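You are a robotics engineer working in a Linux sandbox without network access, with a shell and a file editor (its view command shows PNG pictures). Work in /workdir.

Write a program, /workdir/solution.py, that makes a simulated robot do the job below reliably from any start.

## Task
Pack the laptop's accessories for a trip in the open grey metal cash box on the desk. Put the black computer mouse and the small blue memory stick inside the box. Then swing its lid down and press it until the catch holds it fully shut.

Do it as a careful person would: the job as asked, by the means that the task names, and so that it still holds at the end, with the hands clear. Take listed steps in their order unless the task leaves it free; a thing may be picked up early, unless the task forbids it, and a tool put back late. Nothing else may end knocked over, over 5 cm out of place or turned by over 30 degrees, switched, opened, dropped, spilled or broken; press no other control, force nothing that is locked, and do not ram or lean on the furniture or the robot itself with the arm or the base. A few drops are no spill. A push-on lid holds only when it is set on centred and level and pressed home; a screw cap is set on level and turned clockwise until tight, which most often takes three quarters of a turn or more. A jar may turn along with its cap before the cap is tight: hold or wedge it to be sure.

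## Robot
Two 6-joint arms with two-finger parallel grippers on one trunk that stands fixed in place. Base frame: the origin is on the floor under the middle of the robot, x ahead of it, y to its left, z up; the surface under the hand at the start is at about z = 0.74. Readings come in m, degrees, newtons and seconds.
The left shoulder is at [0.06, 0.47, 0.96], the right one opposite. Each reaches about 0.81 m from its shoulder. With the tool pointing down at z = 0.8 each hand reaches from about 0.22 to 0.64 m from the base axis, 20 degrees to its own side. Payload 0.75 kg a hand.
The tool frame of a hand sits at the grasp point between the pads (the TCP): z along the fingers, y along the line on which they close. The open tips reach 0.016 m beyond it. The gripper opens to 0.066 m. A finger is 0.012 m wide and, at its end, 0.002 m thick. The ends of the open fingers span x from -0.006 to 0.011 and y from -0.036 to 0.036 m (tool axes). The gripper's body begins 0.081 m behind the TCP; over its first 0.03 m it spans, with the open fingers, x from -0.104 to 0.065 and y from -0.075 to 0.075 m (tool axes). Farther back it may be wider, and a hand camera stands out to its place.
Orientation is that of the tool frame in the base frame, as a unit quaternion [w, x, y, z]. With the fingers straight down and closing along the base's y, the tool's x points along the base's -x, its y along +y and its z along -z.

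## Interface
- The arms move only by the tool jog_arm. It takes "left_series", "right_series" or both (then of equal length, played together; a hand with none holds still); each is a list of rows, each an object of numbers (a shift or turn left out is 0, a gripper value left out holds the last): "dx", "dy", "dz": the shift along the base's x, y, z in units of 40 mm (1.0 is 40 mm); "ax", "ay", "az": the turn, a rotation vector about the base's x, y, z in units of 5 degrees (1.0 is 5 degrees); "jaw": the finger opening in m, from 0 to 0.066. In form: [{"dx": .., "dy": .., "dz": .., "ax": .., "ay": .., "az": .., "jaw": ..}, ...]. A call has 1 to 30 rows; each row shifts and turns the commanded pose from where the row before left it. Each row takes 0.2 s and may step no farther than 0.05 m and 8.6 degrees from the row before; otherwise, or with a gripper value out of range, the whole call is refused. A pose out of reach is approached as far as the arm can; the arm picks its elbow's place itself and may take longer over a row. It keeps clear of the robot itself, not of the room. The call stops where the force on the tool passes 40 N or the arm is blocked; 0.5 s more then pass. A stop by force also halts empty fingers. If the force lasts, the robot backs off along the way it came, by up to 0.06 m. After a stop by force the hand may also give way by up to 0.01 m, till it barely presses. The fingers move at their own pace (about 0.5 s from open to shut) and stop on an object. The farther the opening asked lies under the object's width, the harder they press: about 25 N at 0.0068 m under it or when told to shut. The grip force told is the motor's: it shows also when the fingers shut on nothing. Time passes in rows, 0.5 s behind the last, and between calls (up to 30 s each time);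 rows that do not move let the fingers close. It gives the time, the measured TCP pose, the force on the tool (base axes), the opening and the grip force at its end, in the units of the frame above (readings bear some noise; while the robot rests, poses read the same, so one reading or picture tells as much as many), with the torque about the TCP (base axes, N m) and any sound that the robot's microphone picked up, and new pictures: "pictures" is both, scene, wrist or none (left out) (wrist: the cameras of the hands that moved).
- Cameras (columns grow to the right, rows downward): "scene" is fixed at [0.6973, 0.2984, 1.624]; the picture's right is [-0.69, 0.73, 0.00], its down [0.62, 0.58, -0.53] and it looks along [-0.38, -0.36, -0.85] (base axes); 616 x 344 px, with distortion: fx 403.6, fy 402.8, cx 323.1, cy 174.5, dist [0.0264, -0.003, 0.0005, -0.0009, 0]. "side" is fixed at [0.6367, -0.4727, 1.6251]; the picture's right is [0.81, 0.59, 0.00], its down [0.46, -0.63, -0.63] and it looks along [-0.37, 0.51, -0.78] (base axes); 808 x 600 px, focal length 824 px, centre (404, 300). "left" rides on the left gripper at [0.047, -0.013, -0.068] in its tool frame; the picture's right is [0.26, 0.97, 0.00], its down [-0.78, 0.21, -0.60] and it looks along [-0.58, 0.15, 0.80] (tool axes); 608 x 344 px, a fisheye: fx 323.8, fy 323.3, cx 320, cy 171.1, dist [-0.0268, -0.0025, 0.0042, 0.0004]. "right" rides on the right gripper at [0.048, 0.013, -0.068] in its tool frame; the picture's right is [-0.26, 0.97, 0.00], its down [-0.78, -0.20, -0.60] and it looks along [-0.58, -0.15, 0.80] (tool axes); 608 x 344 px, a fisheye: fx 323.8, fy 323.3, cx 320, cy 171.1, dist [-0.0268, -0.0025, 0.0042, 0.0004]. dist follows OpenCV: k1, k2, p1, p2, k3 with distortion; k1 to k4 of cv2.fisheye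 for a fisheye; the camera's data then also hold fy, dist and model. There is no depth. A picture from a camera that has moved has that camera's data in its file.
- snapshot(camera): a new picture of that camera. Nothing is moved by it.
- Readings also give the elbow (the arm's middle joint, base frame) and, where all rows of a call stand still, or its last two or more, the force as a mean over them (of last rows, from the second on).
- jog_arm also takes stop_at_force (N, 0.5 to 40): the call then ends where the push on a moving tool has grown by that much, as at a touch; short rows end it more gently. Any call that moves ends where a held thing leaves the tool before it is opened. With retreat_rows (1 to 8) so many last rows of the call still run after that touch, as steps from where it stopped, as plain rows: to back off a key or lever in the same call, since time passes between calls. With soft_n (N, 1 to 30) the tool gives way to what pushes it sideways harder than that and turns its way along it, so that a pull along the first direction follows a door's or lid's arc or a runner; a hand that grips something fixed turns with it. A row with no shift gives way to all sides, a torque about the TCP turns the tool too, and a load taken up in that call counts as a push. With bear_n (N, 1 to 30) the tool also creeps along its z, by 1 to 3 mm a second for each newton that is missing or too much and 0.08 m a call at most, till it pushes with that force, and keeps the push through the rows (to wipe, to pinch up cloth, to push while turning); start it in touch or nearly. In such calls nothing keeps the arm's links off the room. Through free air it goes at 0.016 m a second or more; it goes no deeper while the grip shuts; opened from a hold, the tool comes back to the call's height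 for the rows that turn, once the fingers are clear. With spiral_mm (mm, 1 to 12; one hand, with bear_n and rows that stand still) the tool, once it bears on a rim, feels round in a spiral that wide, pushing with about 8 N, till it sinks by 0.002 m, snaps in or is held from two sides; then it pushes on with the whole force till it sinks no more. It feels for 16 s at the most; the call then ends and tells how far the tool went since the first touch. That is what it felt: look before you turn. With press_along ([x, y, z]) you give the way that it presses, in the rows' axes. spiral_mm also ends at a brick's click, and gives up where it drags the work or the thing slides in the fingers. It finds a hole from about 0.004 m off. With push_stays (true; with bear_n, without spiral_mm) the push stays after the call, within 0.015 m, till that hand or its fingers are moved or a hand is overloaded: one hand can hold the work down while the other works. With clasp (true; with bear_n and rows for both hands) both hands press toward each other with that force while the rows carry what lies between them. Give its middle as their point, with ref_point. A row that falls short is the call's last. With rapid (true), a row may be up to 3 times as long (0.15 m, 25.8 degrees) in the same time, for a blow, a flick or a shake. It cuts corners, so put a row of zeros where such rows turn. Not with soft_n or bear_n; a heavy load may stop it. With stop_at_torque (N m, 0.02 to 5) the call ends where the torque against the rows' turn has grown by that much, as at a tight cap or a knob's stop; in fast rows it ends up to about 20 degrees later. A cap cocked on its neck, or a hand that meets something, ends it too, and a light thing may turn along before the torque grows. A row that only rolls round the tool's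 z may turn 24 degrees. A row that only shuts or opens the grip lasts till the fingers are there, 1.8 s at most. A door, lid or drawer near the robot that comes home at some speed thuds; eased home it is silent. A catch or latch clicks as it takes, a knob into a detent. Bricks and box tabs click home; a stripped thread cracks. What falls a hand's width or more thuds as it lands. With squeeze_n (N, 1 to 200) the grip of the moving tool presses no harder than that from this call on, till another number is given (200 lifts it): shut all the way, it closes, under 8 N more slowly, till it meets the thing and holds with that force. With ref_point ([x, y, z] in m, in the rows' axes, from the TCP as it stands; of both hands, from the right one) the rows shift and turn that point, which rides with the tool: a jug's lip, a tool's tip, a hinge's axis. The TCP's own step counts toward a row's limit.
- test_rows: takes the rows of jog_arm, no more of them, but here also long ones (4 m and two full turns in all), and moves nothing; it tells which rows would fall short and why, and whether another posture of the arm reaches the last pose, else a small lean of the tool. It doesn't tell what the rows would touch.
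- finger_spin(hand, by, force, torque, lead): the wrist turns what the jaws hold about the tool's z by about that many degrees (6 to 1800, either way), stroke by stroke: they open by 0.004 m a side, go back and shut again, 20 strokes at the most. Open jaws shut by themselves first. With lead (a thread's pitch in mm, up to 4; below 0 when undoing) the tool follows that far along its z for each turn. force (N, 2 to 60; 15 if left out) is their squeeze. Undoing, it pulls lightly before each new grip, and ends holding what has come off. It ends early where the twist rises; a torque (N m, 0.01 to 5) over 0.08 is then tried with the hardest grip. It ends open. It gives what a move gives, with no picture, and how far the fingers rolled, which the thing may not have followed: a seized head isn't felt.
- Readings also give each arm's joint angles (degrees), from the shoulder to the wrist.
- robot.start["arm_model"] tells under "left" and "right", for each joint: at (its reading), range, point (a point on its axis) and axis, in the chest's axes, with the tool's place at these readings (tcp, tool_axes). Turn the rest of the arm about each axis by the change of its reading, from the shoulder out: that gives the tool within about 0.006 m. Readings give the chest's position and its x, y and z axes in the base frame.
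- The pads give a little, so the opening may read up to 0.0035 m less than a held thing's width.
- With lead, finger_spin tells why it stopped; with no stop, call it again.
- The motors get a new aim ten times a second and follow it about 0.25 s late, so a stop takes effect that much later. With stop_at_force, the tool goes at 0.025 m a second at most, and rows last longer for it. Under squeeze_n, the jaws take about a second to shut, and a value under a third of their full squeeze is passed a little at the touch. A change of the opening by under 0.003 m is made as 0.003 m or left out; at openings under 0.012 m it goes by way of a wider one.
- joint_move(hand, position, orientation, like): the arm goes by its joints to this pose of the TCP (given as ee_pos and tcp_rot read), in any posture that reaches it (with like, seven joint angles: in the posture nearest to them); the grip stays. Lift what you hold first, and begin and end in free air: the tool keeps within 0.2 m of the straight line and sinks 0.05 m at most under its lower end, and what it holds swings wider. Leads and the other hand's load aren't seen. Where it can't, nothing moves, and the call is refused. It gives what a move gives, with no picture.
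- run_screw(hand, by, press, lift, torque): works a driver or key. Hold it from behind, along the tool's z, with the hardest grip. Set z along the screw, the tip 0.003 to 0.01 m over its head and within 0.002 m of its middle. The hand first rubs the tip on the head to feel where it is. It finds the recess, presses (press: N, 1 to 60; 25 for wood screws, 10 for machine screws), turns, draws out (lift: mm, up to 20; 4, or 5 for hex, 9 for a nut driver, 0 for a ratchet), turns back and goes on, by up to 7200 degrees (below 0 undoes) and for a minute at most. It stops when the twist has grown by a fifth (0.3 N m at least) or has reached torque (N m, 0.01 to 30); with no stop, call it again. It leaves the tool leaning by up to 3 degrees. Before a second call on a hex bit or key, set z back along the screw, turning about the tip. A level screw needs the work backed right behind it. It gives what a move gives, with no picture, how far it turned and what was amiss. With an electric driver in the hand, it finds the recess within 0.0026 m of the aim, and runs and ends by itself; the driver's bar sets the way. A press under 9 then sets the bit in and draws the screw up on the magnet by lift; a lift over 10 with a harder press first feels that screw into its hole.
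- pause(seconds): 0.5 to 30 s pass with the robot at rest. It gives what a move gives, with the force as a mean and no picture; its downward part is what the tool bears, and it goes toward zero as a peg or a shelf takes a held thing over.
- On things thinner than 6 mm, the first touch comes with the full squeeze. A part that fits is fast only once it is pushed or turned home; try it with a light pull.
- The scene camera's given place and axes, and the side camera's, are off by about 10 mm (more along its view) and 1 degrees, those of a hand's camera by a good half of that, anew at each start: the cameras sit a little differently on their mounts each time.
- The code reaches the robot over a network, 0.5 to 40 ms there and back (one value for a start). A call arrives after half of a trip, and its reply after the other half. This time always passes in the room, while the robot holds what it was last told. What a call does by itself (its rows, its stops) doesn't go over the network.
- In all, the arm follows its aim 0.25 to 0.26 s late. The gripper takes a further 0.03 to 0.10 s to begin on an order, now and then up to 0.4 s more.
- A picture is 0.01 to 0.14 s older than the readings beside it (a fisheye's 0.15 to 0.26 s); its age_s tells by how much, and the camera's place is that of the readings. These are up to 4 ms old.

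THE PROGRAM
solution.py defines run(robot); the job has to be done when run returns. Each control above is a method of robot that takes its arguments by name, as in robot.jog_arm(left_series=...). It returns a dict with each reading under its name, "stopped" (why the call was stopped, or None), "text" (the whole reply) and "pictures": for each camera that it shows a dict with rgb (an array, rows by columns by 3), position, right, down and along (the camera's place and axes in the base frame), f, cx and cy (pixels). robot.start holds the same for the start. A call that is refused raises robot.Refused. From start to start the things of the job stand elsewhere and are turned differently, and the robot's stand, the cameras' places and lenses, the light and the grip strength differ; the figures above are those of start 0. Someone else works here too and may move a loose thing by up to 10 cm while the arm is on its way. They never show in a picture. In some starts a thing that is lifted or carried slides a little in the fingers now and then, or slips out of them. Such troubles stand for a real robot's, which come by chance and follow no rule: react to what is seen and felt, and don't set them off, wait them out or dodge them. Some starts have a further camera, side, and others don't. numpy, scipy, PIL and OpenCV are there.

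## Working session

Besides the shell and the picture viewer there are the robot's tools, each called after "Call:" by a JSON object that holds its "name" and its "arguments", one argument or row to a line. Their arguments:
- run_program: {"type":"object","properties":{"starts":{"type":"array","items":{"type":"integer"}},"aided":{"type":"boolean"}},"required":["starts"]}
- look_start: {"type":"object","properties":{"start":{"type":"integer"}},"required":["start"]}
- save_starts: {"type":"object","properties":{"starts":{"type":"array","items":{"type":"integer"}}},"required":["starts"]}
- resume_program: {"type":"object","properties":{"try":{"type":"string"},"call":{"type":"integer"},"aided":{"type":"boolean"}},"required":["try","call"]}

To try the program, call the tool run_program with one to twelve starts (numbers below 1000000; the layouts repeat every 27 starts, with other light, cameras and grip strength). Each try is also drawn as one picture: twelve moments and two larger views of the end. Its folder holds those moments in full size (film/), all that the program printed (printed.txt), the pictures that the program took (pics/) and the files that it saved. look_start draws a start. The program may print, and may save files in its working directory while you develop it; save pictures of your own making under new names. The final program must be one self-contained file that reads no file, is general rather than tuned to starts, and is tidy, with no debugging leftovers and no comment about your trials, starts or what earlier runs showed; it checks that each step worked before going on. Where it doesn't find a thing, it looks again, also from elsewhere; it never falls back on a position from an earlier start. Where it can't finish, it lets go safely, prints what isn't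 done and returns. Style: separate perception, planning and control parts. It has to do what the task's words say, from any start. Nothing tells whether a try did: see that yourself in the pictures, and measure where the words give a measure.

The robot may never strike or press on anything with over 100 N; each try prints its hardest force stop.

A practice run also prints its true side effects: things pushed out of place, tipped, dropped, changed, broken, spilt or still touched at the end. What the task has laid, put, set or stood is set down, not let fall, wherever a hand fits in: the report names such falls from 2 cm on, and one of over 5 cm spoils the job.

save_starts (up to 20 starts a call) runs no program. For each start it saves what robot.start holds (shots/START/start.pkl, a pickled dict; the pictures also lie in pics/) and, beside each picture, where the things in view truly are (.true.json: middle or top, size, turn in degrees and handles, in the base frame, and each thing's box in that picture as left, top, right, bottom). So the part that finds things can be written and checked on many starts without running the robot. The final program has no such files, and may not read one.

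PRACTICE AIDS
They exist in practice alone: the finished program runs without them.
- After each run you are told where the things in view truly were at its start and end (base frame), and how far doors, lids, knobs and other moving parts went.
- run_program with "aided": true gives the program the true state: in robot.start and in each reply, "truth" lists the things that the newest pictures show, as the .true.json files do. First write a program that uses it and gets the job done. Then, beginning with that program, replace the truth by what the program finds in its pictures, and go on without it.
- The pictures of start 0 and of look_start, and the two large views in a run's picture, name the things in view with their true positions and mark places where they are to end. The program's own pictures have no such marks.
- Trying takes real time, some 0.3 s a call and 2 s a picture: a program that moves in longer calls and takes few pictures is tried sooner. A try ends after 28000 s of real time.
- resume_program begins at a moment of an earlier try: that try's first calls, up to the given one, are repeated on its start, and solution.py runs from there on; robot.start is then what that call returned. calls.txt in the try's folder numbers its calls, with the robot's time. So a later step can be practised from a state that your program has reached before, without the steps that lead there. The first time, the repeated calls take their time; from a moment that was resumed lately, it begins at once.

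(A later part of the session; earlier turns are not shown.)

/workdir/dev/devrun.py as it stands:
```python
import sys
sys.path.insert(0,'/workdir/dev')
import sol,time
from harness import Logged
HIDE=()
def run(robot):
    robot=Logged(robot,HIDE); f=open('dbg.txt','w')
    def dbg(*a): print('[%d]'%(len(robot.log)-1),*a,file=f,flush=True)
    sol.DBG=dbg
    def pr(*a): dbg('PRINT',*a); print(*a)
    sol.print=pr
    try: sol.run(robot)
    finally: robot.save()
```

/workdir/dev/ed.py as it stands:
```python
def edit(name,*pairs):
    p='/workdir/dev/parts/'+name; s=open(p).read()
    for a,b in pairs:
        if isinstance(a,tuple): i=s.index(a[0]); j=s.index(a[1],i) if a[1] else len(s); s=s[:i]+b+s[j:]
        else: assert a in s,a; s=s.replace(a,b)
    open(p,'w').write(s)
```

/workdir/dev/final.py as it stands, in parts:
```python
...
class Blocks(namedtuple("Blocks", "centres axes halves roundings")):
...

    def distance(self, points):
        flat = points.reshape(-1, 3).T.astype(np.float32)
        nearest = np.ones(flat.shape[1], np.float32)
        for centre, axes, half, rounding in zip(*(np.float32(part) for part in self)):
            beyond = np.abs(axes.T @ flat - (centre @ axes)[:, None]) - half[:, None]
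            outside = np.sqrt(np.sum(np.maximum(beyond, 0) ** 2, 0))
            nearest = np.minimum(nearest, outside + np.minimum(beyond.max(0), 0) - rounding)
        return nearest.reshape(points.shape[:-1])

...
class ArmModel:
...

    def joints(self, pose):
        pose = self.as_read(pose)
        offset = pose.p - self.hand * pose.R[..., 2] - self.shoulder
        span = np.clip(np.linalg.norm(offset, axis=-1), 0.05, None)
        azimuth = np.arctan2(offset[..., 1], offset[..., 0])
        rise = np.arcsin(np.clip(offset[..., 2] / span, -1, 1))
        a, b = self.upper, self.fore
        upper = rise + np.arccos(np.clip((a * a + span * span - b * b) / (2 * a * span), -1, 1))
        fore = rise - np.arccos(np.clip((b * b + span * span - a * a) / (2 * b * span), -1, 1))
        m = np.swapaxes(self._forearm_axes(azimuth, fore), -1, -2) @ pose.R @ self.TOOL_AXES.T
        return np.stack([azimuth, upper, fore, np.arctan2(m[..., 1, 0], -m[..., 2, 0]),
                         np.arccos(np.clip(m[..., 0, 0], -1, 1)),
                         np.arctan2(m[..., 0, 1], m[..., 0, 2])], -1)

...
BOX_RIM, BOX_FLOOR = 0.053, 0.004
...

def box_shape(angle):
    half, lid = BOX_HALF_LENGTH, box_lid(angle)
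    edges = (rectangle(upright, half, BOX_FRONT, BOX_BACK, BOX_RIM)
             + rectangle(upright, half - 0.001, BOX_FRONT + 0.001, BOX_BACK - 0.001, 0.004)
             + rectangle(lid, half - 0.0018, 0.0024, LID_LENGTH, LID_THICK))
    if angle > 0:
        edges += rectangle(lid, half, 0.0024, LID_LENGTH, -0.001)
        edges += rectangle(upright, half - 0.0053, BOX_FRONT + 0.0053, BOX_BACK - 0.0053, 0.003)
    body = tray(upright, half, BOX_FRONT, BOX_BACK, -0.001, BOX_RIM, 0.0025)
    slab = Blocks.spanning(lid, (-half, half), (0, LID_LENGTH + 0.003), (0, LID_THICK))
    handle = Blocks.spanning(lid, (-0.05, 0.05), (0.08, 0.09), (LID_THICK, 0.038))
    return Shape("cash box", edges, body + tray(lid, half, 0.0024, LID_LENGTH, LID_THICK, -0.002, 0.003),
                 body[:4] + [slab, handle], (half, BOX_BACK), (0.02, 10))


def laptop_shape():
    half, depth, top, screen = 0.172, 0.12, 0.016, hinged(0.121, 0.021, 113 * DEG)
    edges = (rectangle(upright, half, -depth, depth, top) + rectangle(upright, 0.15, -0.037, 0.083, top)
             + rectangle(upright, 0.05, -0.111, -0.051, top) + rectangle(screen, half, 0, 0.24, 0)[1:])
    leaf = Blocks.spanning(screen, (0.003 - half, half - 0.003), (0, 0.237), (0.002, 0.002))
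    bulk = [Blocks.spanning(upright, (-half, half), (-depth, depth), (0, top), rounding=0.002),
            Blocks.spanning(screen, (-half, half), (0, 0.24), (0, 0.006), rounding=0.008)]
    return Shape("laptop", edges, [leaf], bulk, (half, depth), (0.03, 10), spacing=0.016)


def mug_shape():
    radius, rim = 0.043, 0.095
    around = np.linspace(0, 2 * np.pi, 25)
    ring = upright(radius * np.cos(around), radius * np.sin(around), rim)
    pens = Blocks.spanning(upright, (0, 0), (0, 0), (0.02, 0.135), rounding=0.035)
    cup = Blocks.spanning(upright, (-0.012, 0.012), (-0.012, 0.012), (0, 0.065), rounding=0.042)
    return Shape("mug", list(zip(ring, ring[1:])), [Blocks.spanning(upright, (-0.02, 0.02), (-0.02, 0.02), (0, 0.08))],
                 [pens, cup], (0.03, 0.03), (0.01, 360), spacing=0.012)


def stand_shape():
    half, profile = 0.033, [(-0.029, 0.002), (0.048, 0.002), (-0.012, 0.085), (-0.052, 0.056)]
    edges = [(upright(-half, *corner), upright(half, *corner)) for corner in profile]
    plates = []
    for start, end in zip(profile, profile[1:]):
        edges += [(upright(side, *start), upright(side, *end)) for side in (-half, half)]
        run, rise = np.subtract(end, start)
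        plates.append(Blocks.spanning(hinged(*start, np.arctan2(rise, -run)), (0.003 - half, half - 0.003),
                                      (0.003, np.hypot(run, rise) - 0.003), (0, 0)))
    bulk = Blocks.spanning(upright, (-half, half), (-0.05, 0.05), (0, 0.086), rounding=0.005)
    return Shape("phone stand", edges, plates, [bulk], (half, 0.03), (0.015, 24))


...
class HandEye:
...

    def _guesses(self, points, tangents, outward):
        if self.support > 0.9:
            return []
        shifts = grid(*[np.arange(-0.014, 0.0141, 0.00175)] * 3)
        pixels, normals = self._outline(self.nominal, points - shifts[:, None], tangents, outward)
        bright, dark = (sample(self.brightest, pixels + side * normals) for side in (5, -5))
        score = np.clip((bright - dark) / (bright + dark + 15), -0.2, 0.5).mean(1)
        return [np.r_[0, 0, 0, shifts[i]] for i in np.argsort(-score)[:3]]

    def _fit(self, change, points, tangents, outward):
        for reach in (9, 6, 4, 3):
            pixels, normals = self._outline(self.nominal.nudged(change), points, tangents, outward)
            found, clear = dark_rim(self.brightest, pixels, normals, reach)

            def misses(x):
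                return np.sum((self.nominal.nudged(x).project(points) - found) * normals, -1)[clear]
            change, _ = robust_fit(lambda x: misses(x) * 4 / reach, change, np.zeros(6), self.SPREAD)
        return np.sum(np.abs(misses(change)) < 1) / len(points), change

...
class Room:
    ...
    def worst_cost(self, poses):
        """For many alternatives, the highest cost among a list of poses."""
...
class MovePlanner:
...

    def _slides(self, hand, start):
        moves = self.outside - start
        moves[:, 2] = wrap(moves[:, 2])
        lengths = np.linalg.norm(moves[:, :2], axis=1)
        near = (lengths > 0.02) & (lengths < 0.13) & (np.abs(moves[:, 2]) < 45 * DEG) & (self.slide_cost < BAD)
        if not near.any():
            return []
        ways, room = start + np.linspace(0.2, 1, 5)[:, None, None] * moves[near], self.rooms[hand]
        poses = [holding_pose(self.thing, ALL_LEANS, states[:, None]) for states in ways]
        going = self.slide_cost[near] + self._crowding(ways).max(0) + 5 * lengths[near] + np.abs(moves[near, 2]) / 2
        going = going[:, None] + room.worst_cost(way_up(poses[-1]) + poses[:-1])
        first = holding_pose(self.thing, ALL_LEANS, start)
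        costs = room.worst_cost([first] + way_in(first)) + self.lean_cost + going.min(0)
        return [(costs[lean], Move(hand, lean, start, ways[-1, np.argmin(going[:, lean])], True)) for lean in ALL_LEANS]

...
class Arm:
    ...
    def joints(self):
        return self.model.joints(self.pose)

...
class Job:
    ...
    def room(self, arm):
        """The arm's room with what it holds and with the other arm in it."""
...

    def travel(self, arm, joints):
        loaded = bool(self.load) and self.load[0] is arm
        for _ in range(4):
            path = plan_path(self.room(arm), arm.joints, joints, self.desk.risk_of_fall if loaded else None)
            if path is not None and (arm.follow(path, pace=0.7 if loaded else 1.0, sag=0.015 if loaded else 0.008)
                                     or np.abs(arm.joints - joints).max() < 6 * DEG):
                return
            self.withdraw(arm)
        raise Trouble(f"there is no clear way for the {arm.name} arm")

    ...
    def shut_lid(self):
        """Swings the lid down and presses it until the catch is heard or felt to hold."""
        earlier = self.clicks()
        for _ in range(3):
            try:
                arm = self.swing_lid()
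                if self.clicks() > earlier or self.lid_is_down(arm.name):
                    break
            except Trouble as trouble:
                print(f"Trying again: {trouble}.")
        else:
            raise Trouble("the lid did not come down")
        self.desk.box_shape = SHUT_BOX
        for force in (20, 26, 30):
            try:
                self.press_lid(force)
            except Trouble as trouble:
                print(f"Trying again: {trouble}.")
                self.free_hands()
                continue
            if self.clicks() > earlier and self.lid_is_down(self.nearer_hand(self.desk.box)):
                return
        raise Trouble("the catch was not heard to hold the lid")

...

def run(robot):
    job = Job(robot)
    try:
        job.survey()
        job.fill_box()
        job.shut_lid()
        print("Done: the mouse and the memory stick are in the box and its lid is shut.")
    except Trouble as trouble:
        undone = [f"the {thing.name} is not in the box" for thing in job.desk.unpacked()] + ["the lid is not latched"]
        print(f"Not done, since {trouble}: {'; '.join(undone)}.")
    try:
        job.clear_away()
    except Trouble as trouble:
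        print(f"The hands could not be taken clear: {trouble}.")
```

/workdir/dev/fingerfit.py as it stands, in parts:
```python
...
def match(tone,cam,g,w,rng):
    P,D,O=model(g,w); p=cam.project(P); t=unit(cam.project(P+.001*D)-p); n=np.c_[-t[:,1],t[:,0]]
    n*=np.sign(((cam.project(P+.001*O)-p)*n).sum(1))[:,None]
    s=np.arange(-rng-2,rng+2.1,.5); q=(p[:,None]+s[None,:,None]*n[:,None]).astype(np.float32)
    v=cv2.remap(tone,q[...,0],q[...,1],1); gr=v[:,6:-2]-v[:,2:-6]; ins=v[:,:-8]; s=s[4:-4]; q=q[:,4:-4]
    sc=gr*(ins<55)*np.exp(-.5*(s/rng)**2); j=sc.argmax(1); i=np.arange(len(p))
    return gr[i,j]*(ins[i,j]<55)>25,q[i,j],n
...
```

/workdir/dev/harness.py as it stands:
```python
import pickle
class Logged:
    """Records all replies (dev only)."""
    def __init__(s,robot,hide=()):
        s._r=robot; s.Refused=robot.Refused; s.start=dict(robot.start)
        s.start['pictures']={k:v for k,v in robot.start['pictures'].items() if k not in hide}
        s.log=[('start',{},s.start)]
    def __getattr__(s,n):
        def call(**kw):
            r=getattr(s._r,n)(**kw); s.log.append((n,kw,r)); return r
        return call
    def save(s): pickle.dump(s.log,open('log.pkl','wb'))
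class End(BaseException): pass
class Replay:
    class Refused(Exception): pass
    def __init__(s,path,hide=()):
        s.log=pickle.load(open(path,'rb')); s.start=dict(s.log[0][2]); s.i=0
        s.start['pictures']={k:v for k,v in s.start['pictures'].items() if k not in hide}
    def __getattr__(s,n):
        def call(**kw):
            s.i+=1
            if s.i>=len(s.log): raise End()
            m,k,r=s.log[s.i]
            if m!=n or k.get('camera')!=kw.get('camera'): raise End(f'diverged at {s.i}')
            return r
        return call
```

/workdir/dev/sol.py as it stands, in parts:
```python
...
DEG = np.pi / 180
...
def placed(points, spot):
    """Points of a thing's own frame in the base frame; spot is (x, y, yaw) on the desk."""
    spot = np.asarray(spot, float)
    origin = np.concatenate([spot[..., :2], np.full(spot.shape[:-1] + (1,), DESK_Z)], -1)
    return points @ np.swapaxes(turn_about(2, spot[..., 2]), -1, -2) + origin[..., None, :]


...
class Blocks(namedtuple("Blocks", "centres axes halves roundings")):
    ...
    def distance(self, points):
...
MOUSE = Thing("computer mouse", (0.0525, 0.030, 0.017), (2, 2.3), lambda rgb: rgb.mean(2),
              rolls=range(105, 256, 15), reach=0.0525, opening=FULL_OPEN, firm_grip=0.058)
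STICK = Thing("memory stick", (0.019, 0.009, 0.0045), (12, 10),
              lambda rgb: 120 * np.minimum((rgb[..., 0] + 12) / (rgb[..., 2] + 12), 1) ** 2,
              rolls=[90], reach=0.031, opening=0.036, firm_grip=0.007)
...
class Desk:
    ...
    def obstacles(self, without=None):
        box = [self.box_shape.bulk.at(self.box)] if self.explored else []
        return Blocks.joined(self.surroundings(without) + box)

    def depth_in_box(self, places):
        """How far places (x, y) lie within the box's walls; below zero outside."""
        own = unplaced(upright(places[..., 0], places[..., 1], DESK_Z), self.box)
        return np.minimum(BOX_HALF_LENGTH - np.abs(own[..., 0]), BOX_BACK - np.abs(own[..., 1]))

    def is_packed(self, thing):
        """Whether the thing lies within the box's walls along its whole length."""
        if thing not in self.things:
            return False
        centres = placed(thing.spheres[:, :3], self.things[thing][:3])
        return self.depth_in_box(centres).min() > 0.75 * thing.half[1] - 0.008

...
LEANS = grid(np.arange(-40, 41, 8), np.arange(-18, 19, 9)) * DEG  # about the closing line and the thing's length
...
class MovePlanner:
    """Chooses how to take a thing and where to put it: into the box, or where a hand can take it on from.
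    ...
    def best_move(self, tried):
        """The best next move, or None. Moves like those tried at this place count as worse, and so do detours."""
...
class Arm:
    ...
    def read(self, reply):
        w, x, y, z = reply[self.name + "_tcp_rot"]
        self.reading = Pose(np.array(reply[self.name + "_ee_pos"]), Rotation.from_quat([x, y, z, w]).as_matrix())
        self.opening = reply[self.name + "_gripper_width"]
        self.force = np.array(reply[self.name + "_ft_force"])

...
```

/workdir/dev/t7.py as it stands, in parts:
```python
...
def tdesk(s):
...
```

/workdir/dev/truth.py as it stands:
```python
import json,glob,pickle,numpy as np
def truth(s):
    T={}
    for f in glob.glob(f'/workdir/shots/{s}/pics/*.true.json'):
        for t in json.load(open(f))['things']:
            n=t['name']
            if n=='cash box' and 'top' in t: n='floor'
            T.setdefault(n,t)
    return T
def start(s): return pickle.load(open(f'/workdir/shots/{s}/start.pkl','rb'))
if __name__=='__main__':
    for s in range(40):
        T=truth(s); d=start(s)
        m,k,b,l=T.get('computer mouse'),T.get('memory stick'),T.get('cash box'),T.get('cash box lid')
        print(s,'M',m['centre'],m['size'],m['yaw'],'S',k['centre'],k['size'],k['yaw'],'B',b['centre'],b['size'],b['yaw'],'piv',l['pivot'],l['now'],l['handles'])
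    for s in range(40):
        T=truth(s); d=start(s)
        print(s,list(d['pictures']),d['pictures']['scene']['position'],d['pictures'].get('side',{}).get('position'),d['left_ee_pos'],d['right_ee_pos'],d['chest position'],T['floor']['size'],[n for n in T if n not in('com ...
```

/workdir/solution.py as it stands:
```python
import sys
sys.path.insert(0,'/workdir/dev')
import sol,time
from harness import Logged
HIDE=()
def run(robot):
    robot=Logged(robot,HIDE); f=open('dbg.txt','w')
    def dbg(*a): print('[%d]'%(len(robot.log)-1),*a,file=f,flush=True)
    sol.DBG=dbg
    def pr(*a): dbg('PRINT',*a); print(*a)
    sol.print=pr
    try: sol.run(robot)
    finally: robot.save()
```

```bash
cd /workdir; cat > dev/moved.py <<'E'
import re,glob,numpy as np
for f in sorted(glob.glob('runs/0[12]*/dbg.txt')):
    L=open(f).read().split('\n'); prev={}; out=[]
    lastmove=None; touched=False
    for l in L:
        m=re.match(r'\[\d+\] (computer mouse|memory stick) \[([^\]]*)\]',l)
        if m:
            s=np.array(m.group(2).split(),float); n=m.group(1)
            if lastmove and lastmove[0]==n and not touched:
                d=s-lastmove[1]
                out.append('%s (%.0f,%.0f)->(%.0f,%.0f) |%.0f| yaw %.0f'%(n[-5:],*lastmove[1][:2]*1e3,*s[:2]*1e3,np.hypot(*d[:2])*1e3,np.degrees((d[2]+np.pi/2)%np.pi-np.pi/2)))
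            lastmove=(n,s); touched=False
        if 'touch short' in l: touched=True
    if out: print(f[5:-8],out[:3])
E
python dev/moved.py | cut -c1-200
```

```text
011_start56 ['stick (311,219)->(351,164) |68| yaw 3']
011_start59 ['stick (247,183)->(270,259) |79| yaw -1']
011_start60 ['mouse (528,88)->(440,95) |88| yaw -2']
011_start91 ['mouse (398,89)->(392,86) |7| yaw -1']
016_start108 ['mouse (314,130)->(318,130) |4| yaw 1', 'mouse (318,130)->(317,130) |1| yaw 0', 'mouse (317,130)->(318,130) |1| yaw -0']
018_start116 ['mouse (538,133)->(458,85) |93| yaw -2', 'stick (320,134)->(323,129) |6| yaw 1', 'stick (323,129)->(470,-341) |492| yaw 17']
018_start135 ['mouse (316,126)->(342,58) |73| yaw 3']
019_start155 ['mouse (500,116)->(577,69) |90| yaw 4']
020_start146 ['stick (227,190)->(218,145) |46| yaw -7']
020_start148 ['mouse (438,177)->(507,136) |80| yaw -2']
020_start149 ['mouse (439,33)->(441,35) |3| yaw -0', 'mouse (441,35)->(438,30) |6| yaw 1', 'mouse (438,30)->(440,31) |2| yaw -0']
020_start150 ['mouse (436,69)->(360,87) |78| yaw 2']
020_start184 ['mouse (560,118)->(481,70) |92| yaw -8', 'mouse (469,123)->(462,143) |21| yaw -5']
021_start149 ['mouse (422,-12)->(426,10) |22| yaw -10']
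022_start193 ['mouse (505,10)->(555,-71) |95| yaw 5']
022_start198 ['stick (300,248)->(331,325) |83| yaw 3']
022_start207 ['mouse (353,100)->(413,84) |62| yaw 0']
022_start208 ['mouse (441,117)->(510,118) |69| yaw -1']
022_start210 ['mouse (418,33)->(363,19) |57| yaw -3']
```

```bash
cd /workdir/dev; cat > t12.py <<'E'
from t7 import *
import sol
rng=np.random.default_rng(int(sys.argv[1]))
cost=[]
sol.DBG=lambda *a: cost.append(a[1]) if a[0]=='  options' else None
for k in range(int(sys.argv[2])):
    s=rng.integers(27); d=tdesk(s); which=(MOUSE,STICK)[int(rng.random()<0.3)]
    for _ in range(100):
        a=rng.uniform(0,2*np.pi); r=rng.uniform(.05,.1)
        st=d.things[which]+[r*np.cos(a),r*np.sin(a),0,0]
        c=placed(which.spheres[:,:3],st[:3])
        gap=d.obstacles(without=which).distance(c).min()-which.half[1]
        if gap>0.008 and d.depth_in_box(st)<0 and st[0]>0.22: break
    d.things[which]=st; d.stood_on.append(st[:2]); line=''; t0=time.time()
    for th in(MOUSE,STICK,MOUSE):
        if d.is_packed(th) or (which is MOUSE and th is STICK and d.is_packed(MOUSE)): continue
        line+=' | '+th.name[-5:]; tried=[]
        for k in range(5):
            P=MovePlanner(M,d,th,[]); g=P.best_move(tried)
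            if not g: line+=' NONE'; break
            tried.append(g)
            line+=' %s%s(%d,%d) %.1f'%('SLIDE ' if g.slides else '',g.hand[0],*np.round(LEANS[g.lean]/DEG),cost[-1])
            d.things[th]=g.end
            if d.is_packed(th): break
    print(s,which.name[-5:],st[:3].round(3),'gap %.0f'%(gap*1e3),line,'%.0fs'%(time.time()-t0),flush=True)
E
(OMP_NUM_THREADS=1 timeout 560 python t12.py 1 60 > /tmp/t12a.txt 2>&1 &) ; OMP_NUM_THREADS=1 timeout 560 python t12.py 2 60 > /tmp/t12b.txt 2>&1; cat /tmp/t12a.txt /tmp/t12b.txt | wc -l; cat /tmp/t12a.txt /tmp/t12b.txt | grep -E "NONE|Error|[0-9]{2}\.[0-9] " | cut -c1-200
```

```text
120
10 mouse [ 4.50e-01 -1.00e-03  2.67e+00] gap 41  | mouse SLIDE l(-24,18) 25.7 l(24,0) 4.8 1s
22 stick [0.424 0.078 1.972] gap 33  | mouse SLIDE l(-8,-9) 15.0 l(-8,0) 4.5 | stick SLIDE l(32,-18) 12.3 l(32,-9) 7.2 r(24,-9) 2.4 5s
10 stick [ 0.39  -0.002 -0.681] gap 16  | mouse SLIDE l(0,18) 9.3 l(24,0) 4.4 | stick SLIDE l(32,-18) 25.8 r(-8,9) 1.2 4s
22 stick [0.359 0.094 1.972] gap 47  | mouse SLIDE l(-8,-9) 15.0 l(-8,0) 4.5 | stick l(32,-9) 8.0 r(24,-9) 2.4 4s
10 mouse [ 0.412 -0.012  2.67 ] gap 14  | mouse NONE | stick r(16,9) 1.8 | mouse NONE 2s
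0 stick [0.333 0.06  2.304] gap 73  | mouse l(-16,0) 10.8 l(40,0) 7.6 | stick l(24,0) 5.9 r(-8,9) 3.1 14s
22 stick [0.345 0.086 1.972] gap 43  | mouse SLIDE l(-8,-9) 15.0 l(-8,0) 4.5 | stick SLIDE l(32,-18) 13.0 l(32,-9) 7.3 r(24,-9) 2.4 6s
```

```bash
cd /workdir; for d in runs/022_*; do echo -n "$d $(ls $d/pics | grep -c side) ; "; done; echo; for s in $(seq 0 39); do ls shots/$s/pics 2>/dev/null | grep -q side && echo -n "y" || echo -n "n"; done; echo; du -sh runs; df -h /workdir | tail -1; sed -n 1265p dev/final.py
```

```text
runs/022_start190 16 ; runs/022_start191 20 ; runs/022_start192 16 ; runs/022_start193 18 ; runs/022_start196 18 ; runs/022_start198 18 ; runs/022_start201 20 ; runs/022_start205 16 ; runs/022_start207 16 ; runs/022_start208 18 ; runs/022_start210 18 ; runs/022_start212 18 ; 
yyyyyyyyyyyyyyyyyyyyyyyyyyyyyyyyyyyyyyyy
3.9G	runs
/dev/vda        252G  6.0G   76G   8% /
        cost = np.max([room.worst_cost([pose]) for room, pose in zip(rooms, poses)], 0) + lean_cost + place_cost[:, None]
```

```bash
cd /workdir/dev; python - <<'E'
from ed import edit
edit('40_plan.py',
("""        cost = np.max([room.worst_cost([pose]) for room, pose in zip(rooms, poses)], 0) + lean_cost + place_cost[:, None]
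""","""        cost = np.max([room.worst_cost([pose]) for room, pose in zip(rooms, poses)], 0)
        cost += lean_cost + place_cost[:, None]
"""),
("""    def _slides(self, hand, start):
""","""    def _slides(self, hand, start):
        \"\"\"By each lean, the best slide to a state near by from which the thing can be lifted, with costs.\"\"\"
"""))
edit('60_job.py',
('"""Swings the lid down and presses it until the catch is heard or felt to hold."""','"""Swings the lid down and presses it, until the catch has been heard and the lid is seen to be shut."""'),
("""    def travel(self, arm, joints):
""","""    def travel(self, arm, joints):
        \"\"\"Takes the arm, with what it holds, to these joint angles by a clear path.\"\"\"
"""),
("""def run(robot):
""","""def run(robot):
    \"\"\"Does the job as far as it can be done, and leaves the hands empty and clear.\"\"\"
"""))
edit('10_geom.py',
("""    def distance(self, points):
""","""    def distance(self, points):
        \"\"\"From each point to the nearest block; below zero inside.\"\"\"
"""),
("""    def joints(self, pose):
""","""    def joints(self, pose):
        \"\"\"The joint angles for a pose; beyond the reach, those of the arm stretched toward it.\"\"\"
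"""))
edit('15_models.py',
("""def box_shape(angle):
""","""def box_shape(angle):
    \"\"\"The cash box with its lid at that angle.\"\"\"
"""),
("""def laptop_shape():
""","""def laptop_shape():
    \"\"\"The open laptop: its base, keyboard, touch pad and screen.\"\"\"
"""),
("""def mug_shape():
""","""def mug_shape():
    \"\"\"The mug of pens, known by its rim.\"\"\"
"""),
("""def stand_shape():
""","""def stand_shape():
    \"\"\"The phone stand: a sheet bent into a Z.\"\"\"
"""))
edit('20_views.py',
("""    def _guesses(self, points, tangents, outward):
""","""    def _guesses(self, points, tangents, outward):
        \"\"\"Shifts of the camera that put the outline between dark and bright; none once it fits well.\"\"\"
"""),
("""    def _fit(self, change, points, tangents, outward):
""","""    def _fit(self, change, points, tangents, outward):
        \"\"\"Refines a guess; returns the share of the outline that matches, and the camera's change.\"\"\"
"""))
E
python build.py; awk 'length>120{print FILENAME":"FNR": "length}' final.py
cat > t13.py <<'E'
from t7 import *
# robustness: no bystanders known, thing far away
for s in (0,5,12):
    d=tdesk(s); d.bystanders={}; d.stood_on=[]
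    for th in (MOUSE,STICK):
        g=MovePlanner(M,d,th,[]).best_move([]); print(s,th.name,g and (g.hand,g.slides,g.end.round(2)))
    d=tdesk(s); d.things[STICK][:2]=[0.85,0.5]
    g=MovePlanner(M,d,STICK,[]).best_move([]); print(s,'far',g and (g.hand,g.slides,g.end.round(2)))
    d=tdesk(s); d.things[STICK]=np.r_[d.box[:2],d.box[2],BOX_FLOOR]
    g=MovePlanner(M,d,MOUSE,[]).best_move([]); print(s,'stick in middle',g and (g.hand,g.slides,g.end.round(2)))
    d=tdesk(s); d.things[MOUSE]=np.r_[d.box[:2],d.box[2],BOX_FLOOR]
    g=MovePlanner(M,d,STICK,[]).best_move([]); print(s,'mouse in middle',g and (g.hand,g.slides,g.end.round(2)))
E
python t13.py
```

```text
0 computer mouse ('left', False, array([ 0.36, -0.16,  2.57,  0.  ]))
0 memory stick ('right', False, array([ 0.43, -0.17,  0.21,  0.  ]))
0 far None
0 stick in middle ('left', True, array([0.47, 0.08, 1.4 , 0.  ]))
0 mouse in middle ('right', False, array([ 0.31, -0.16,  5.45,  0.  ]))
5 computer mouse ('left', False, array([ 0.34, -0.08,  2.71,  0.  ]))
5 memory stick ('left', False, array([ 0.34, -0.08,  2.71,  0.  ]))
5 far None
5 stick in middle ('left', False, array([ 0.34, -0.06, -0.17,  0.  ]))
5 mouse in middle ('left', False, array([ 0.35, -0.04,  2.71,  0.  ]))
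12 computer mouse ('left', False, array([ 0.36, -0.11,  2.71,  0.  ]))
12 memory stick ('right', False, array([ 0.35, -0.12,  5.85,  0.  ]))
12 far None
12 stick in middle ('left', False, array([0.32, 0.08, 4.19, 0.  ]))
12 mouse in middle ('right', False, array([ 0.35, -0.07,  7.68,  0.  ]))
```

```bash
cd /workdir; cp dev/devrun.py solution.py; sed -i "s/^HIDE=()/HIDE=('side',)/" solution.py
```

```text
(no output)
```

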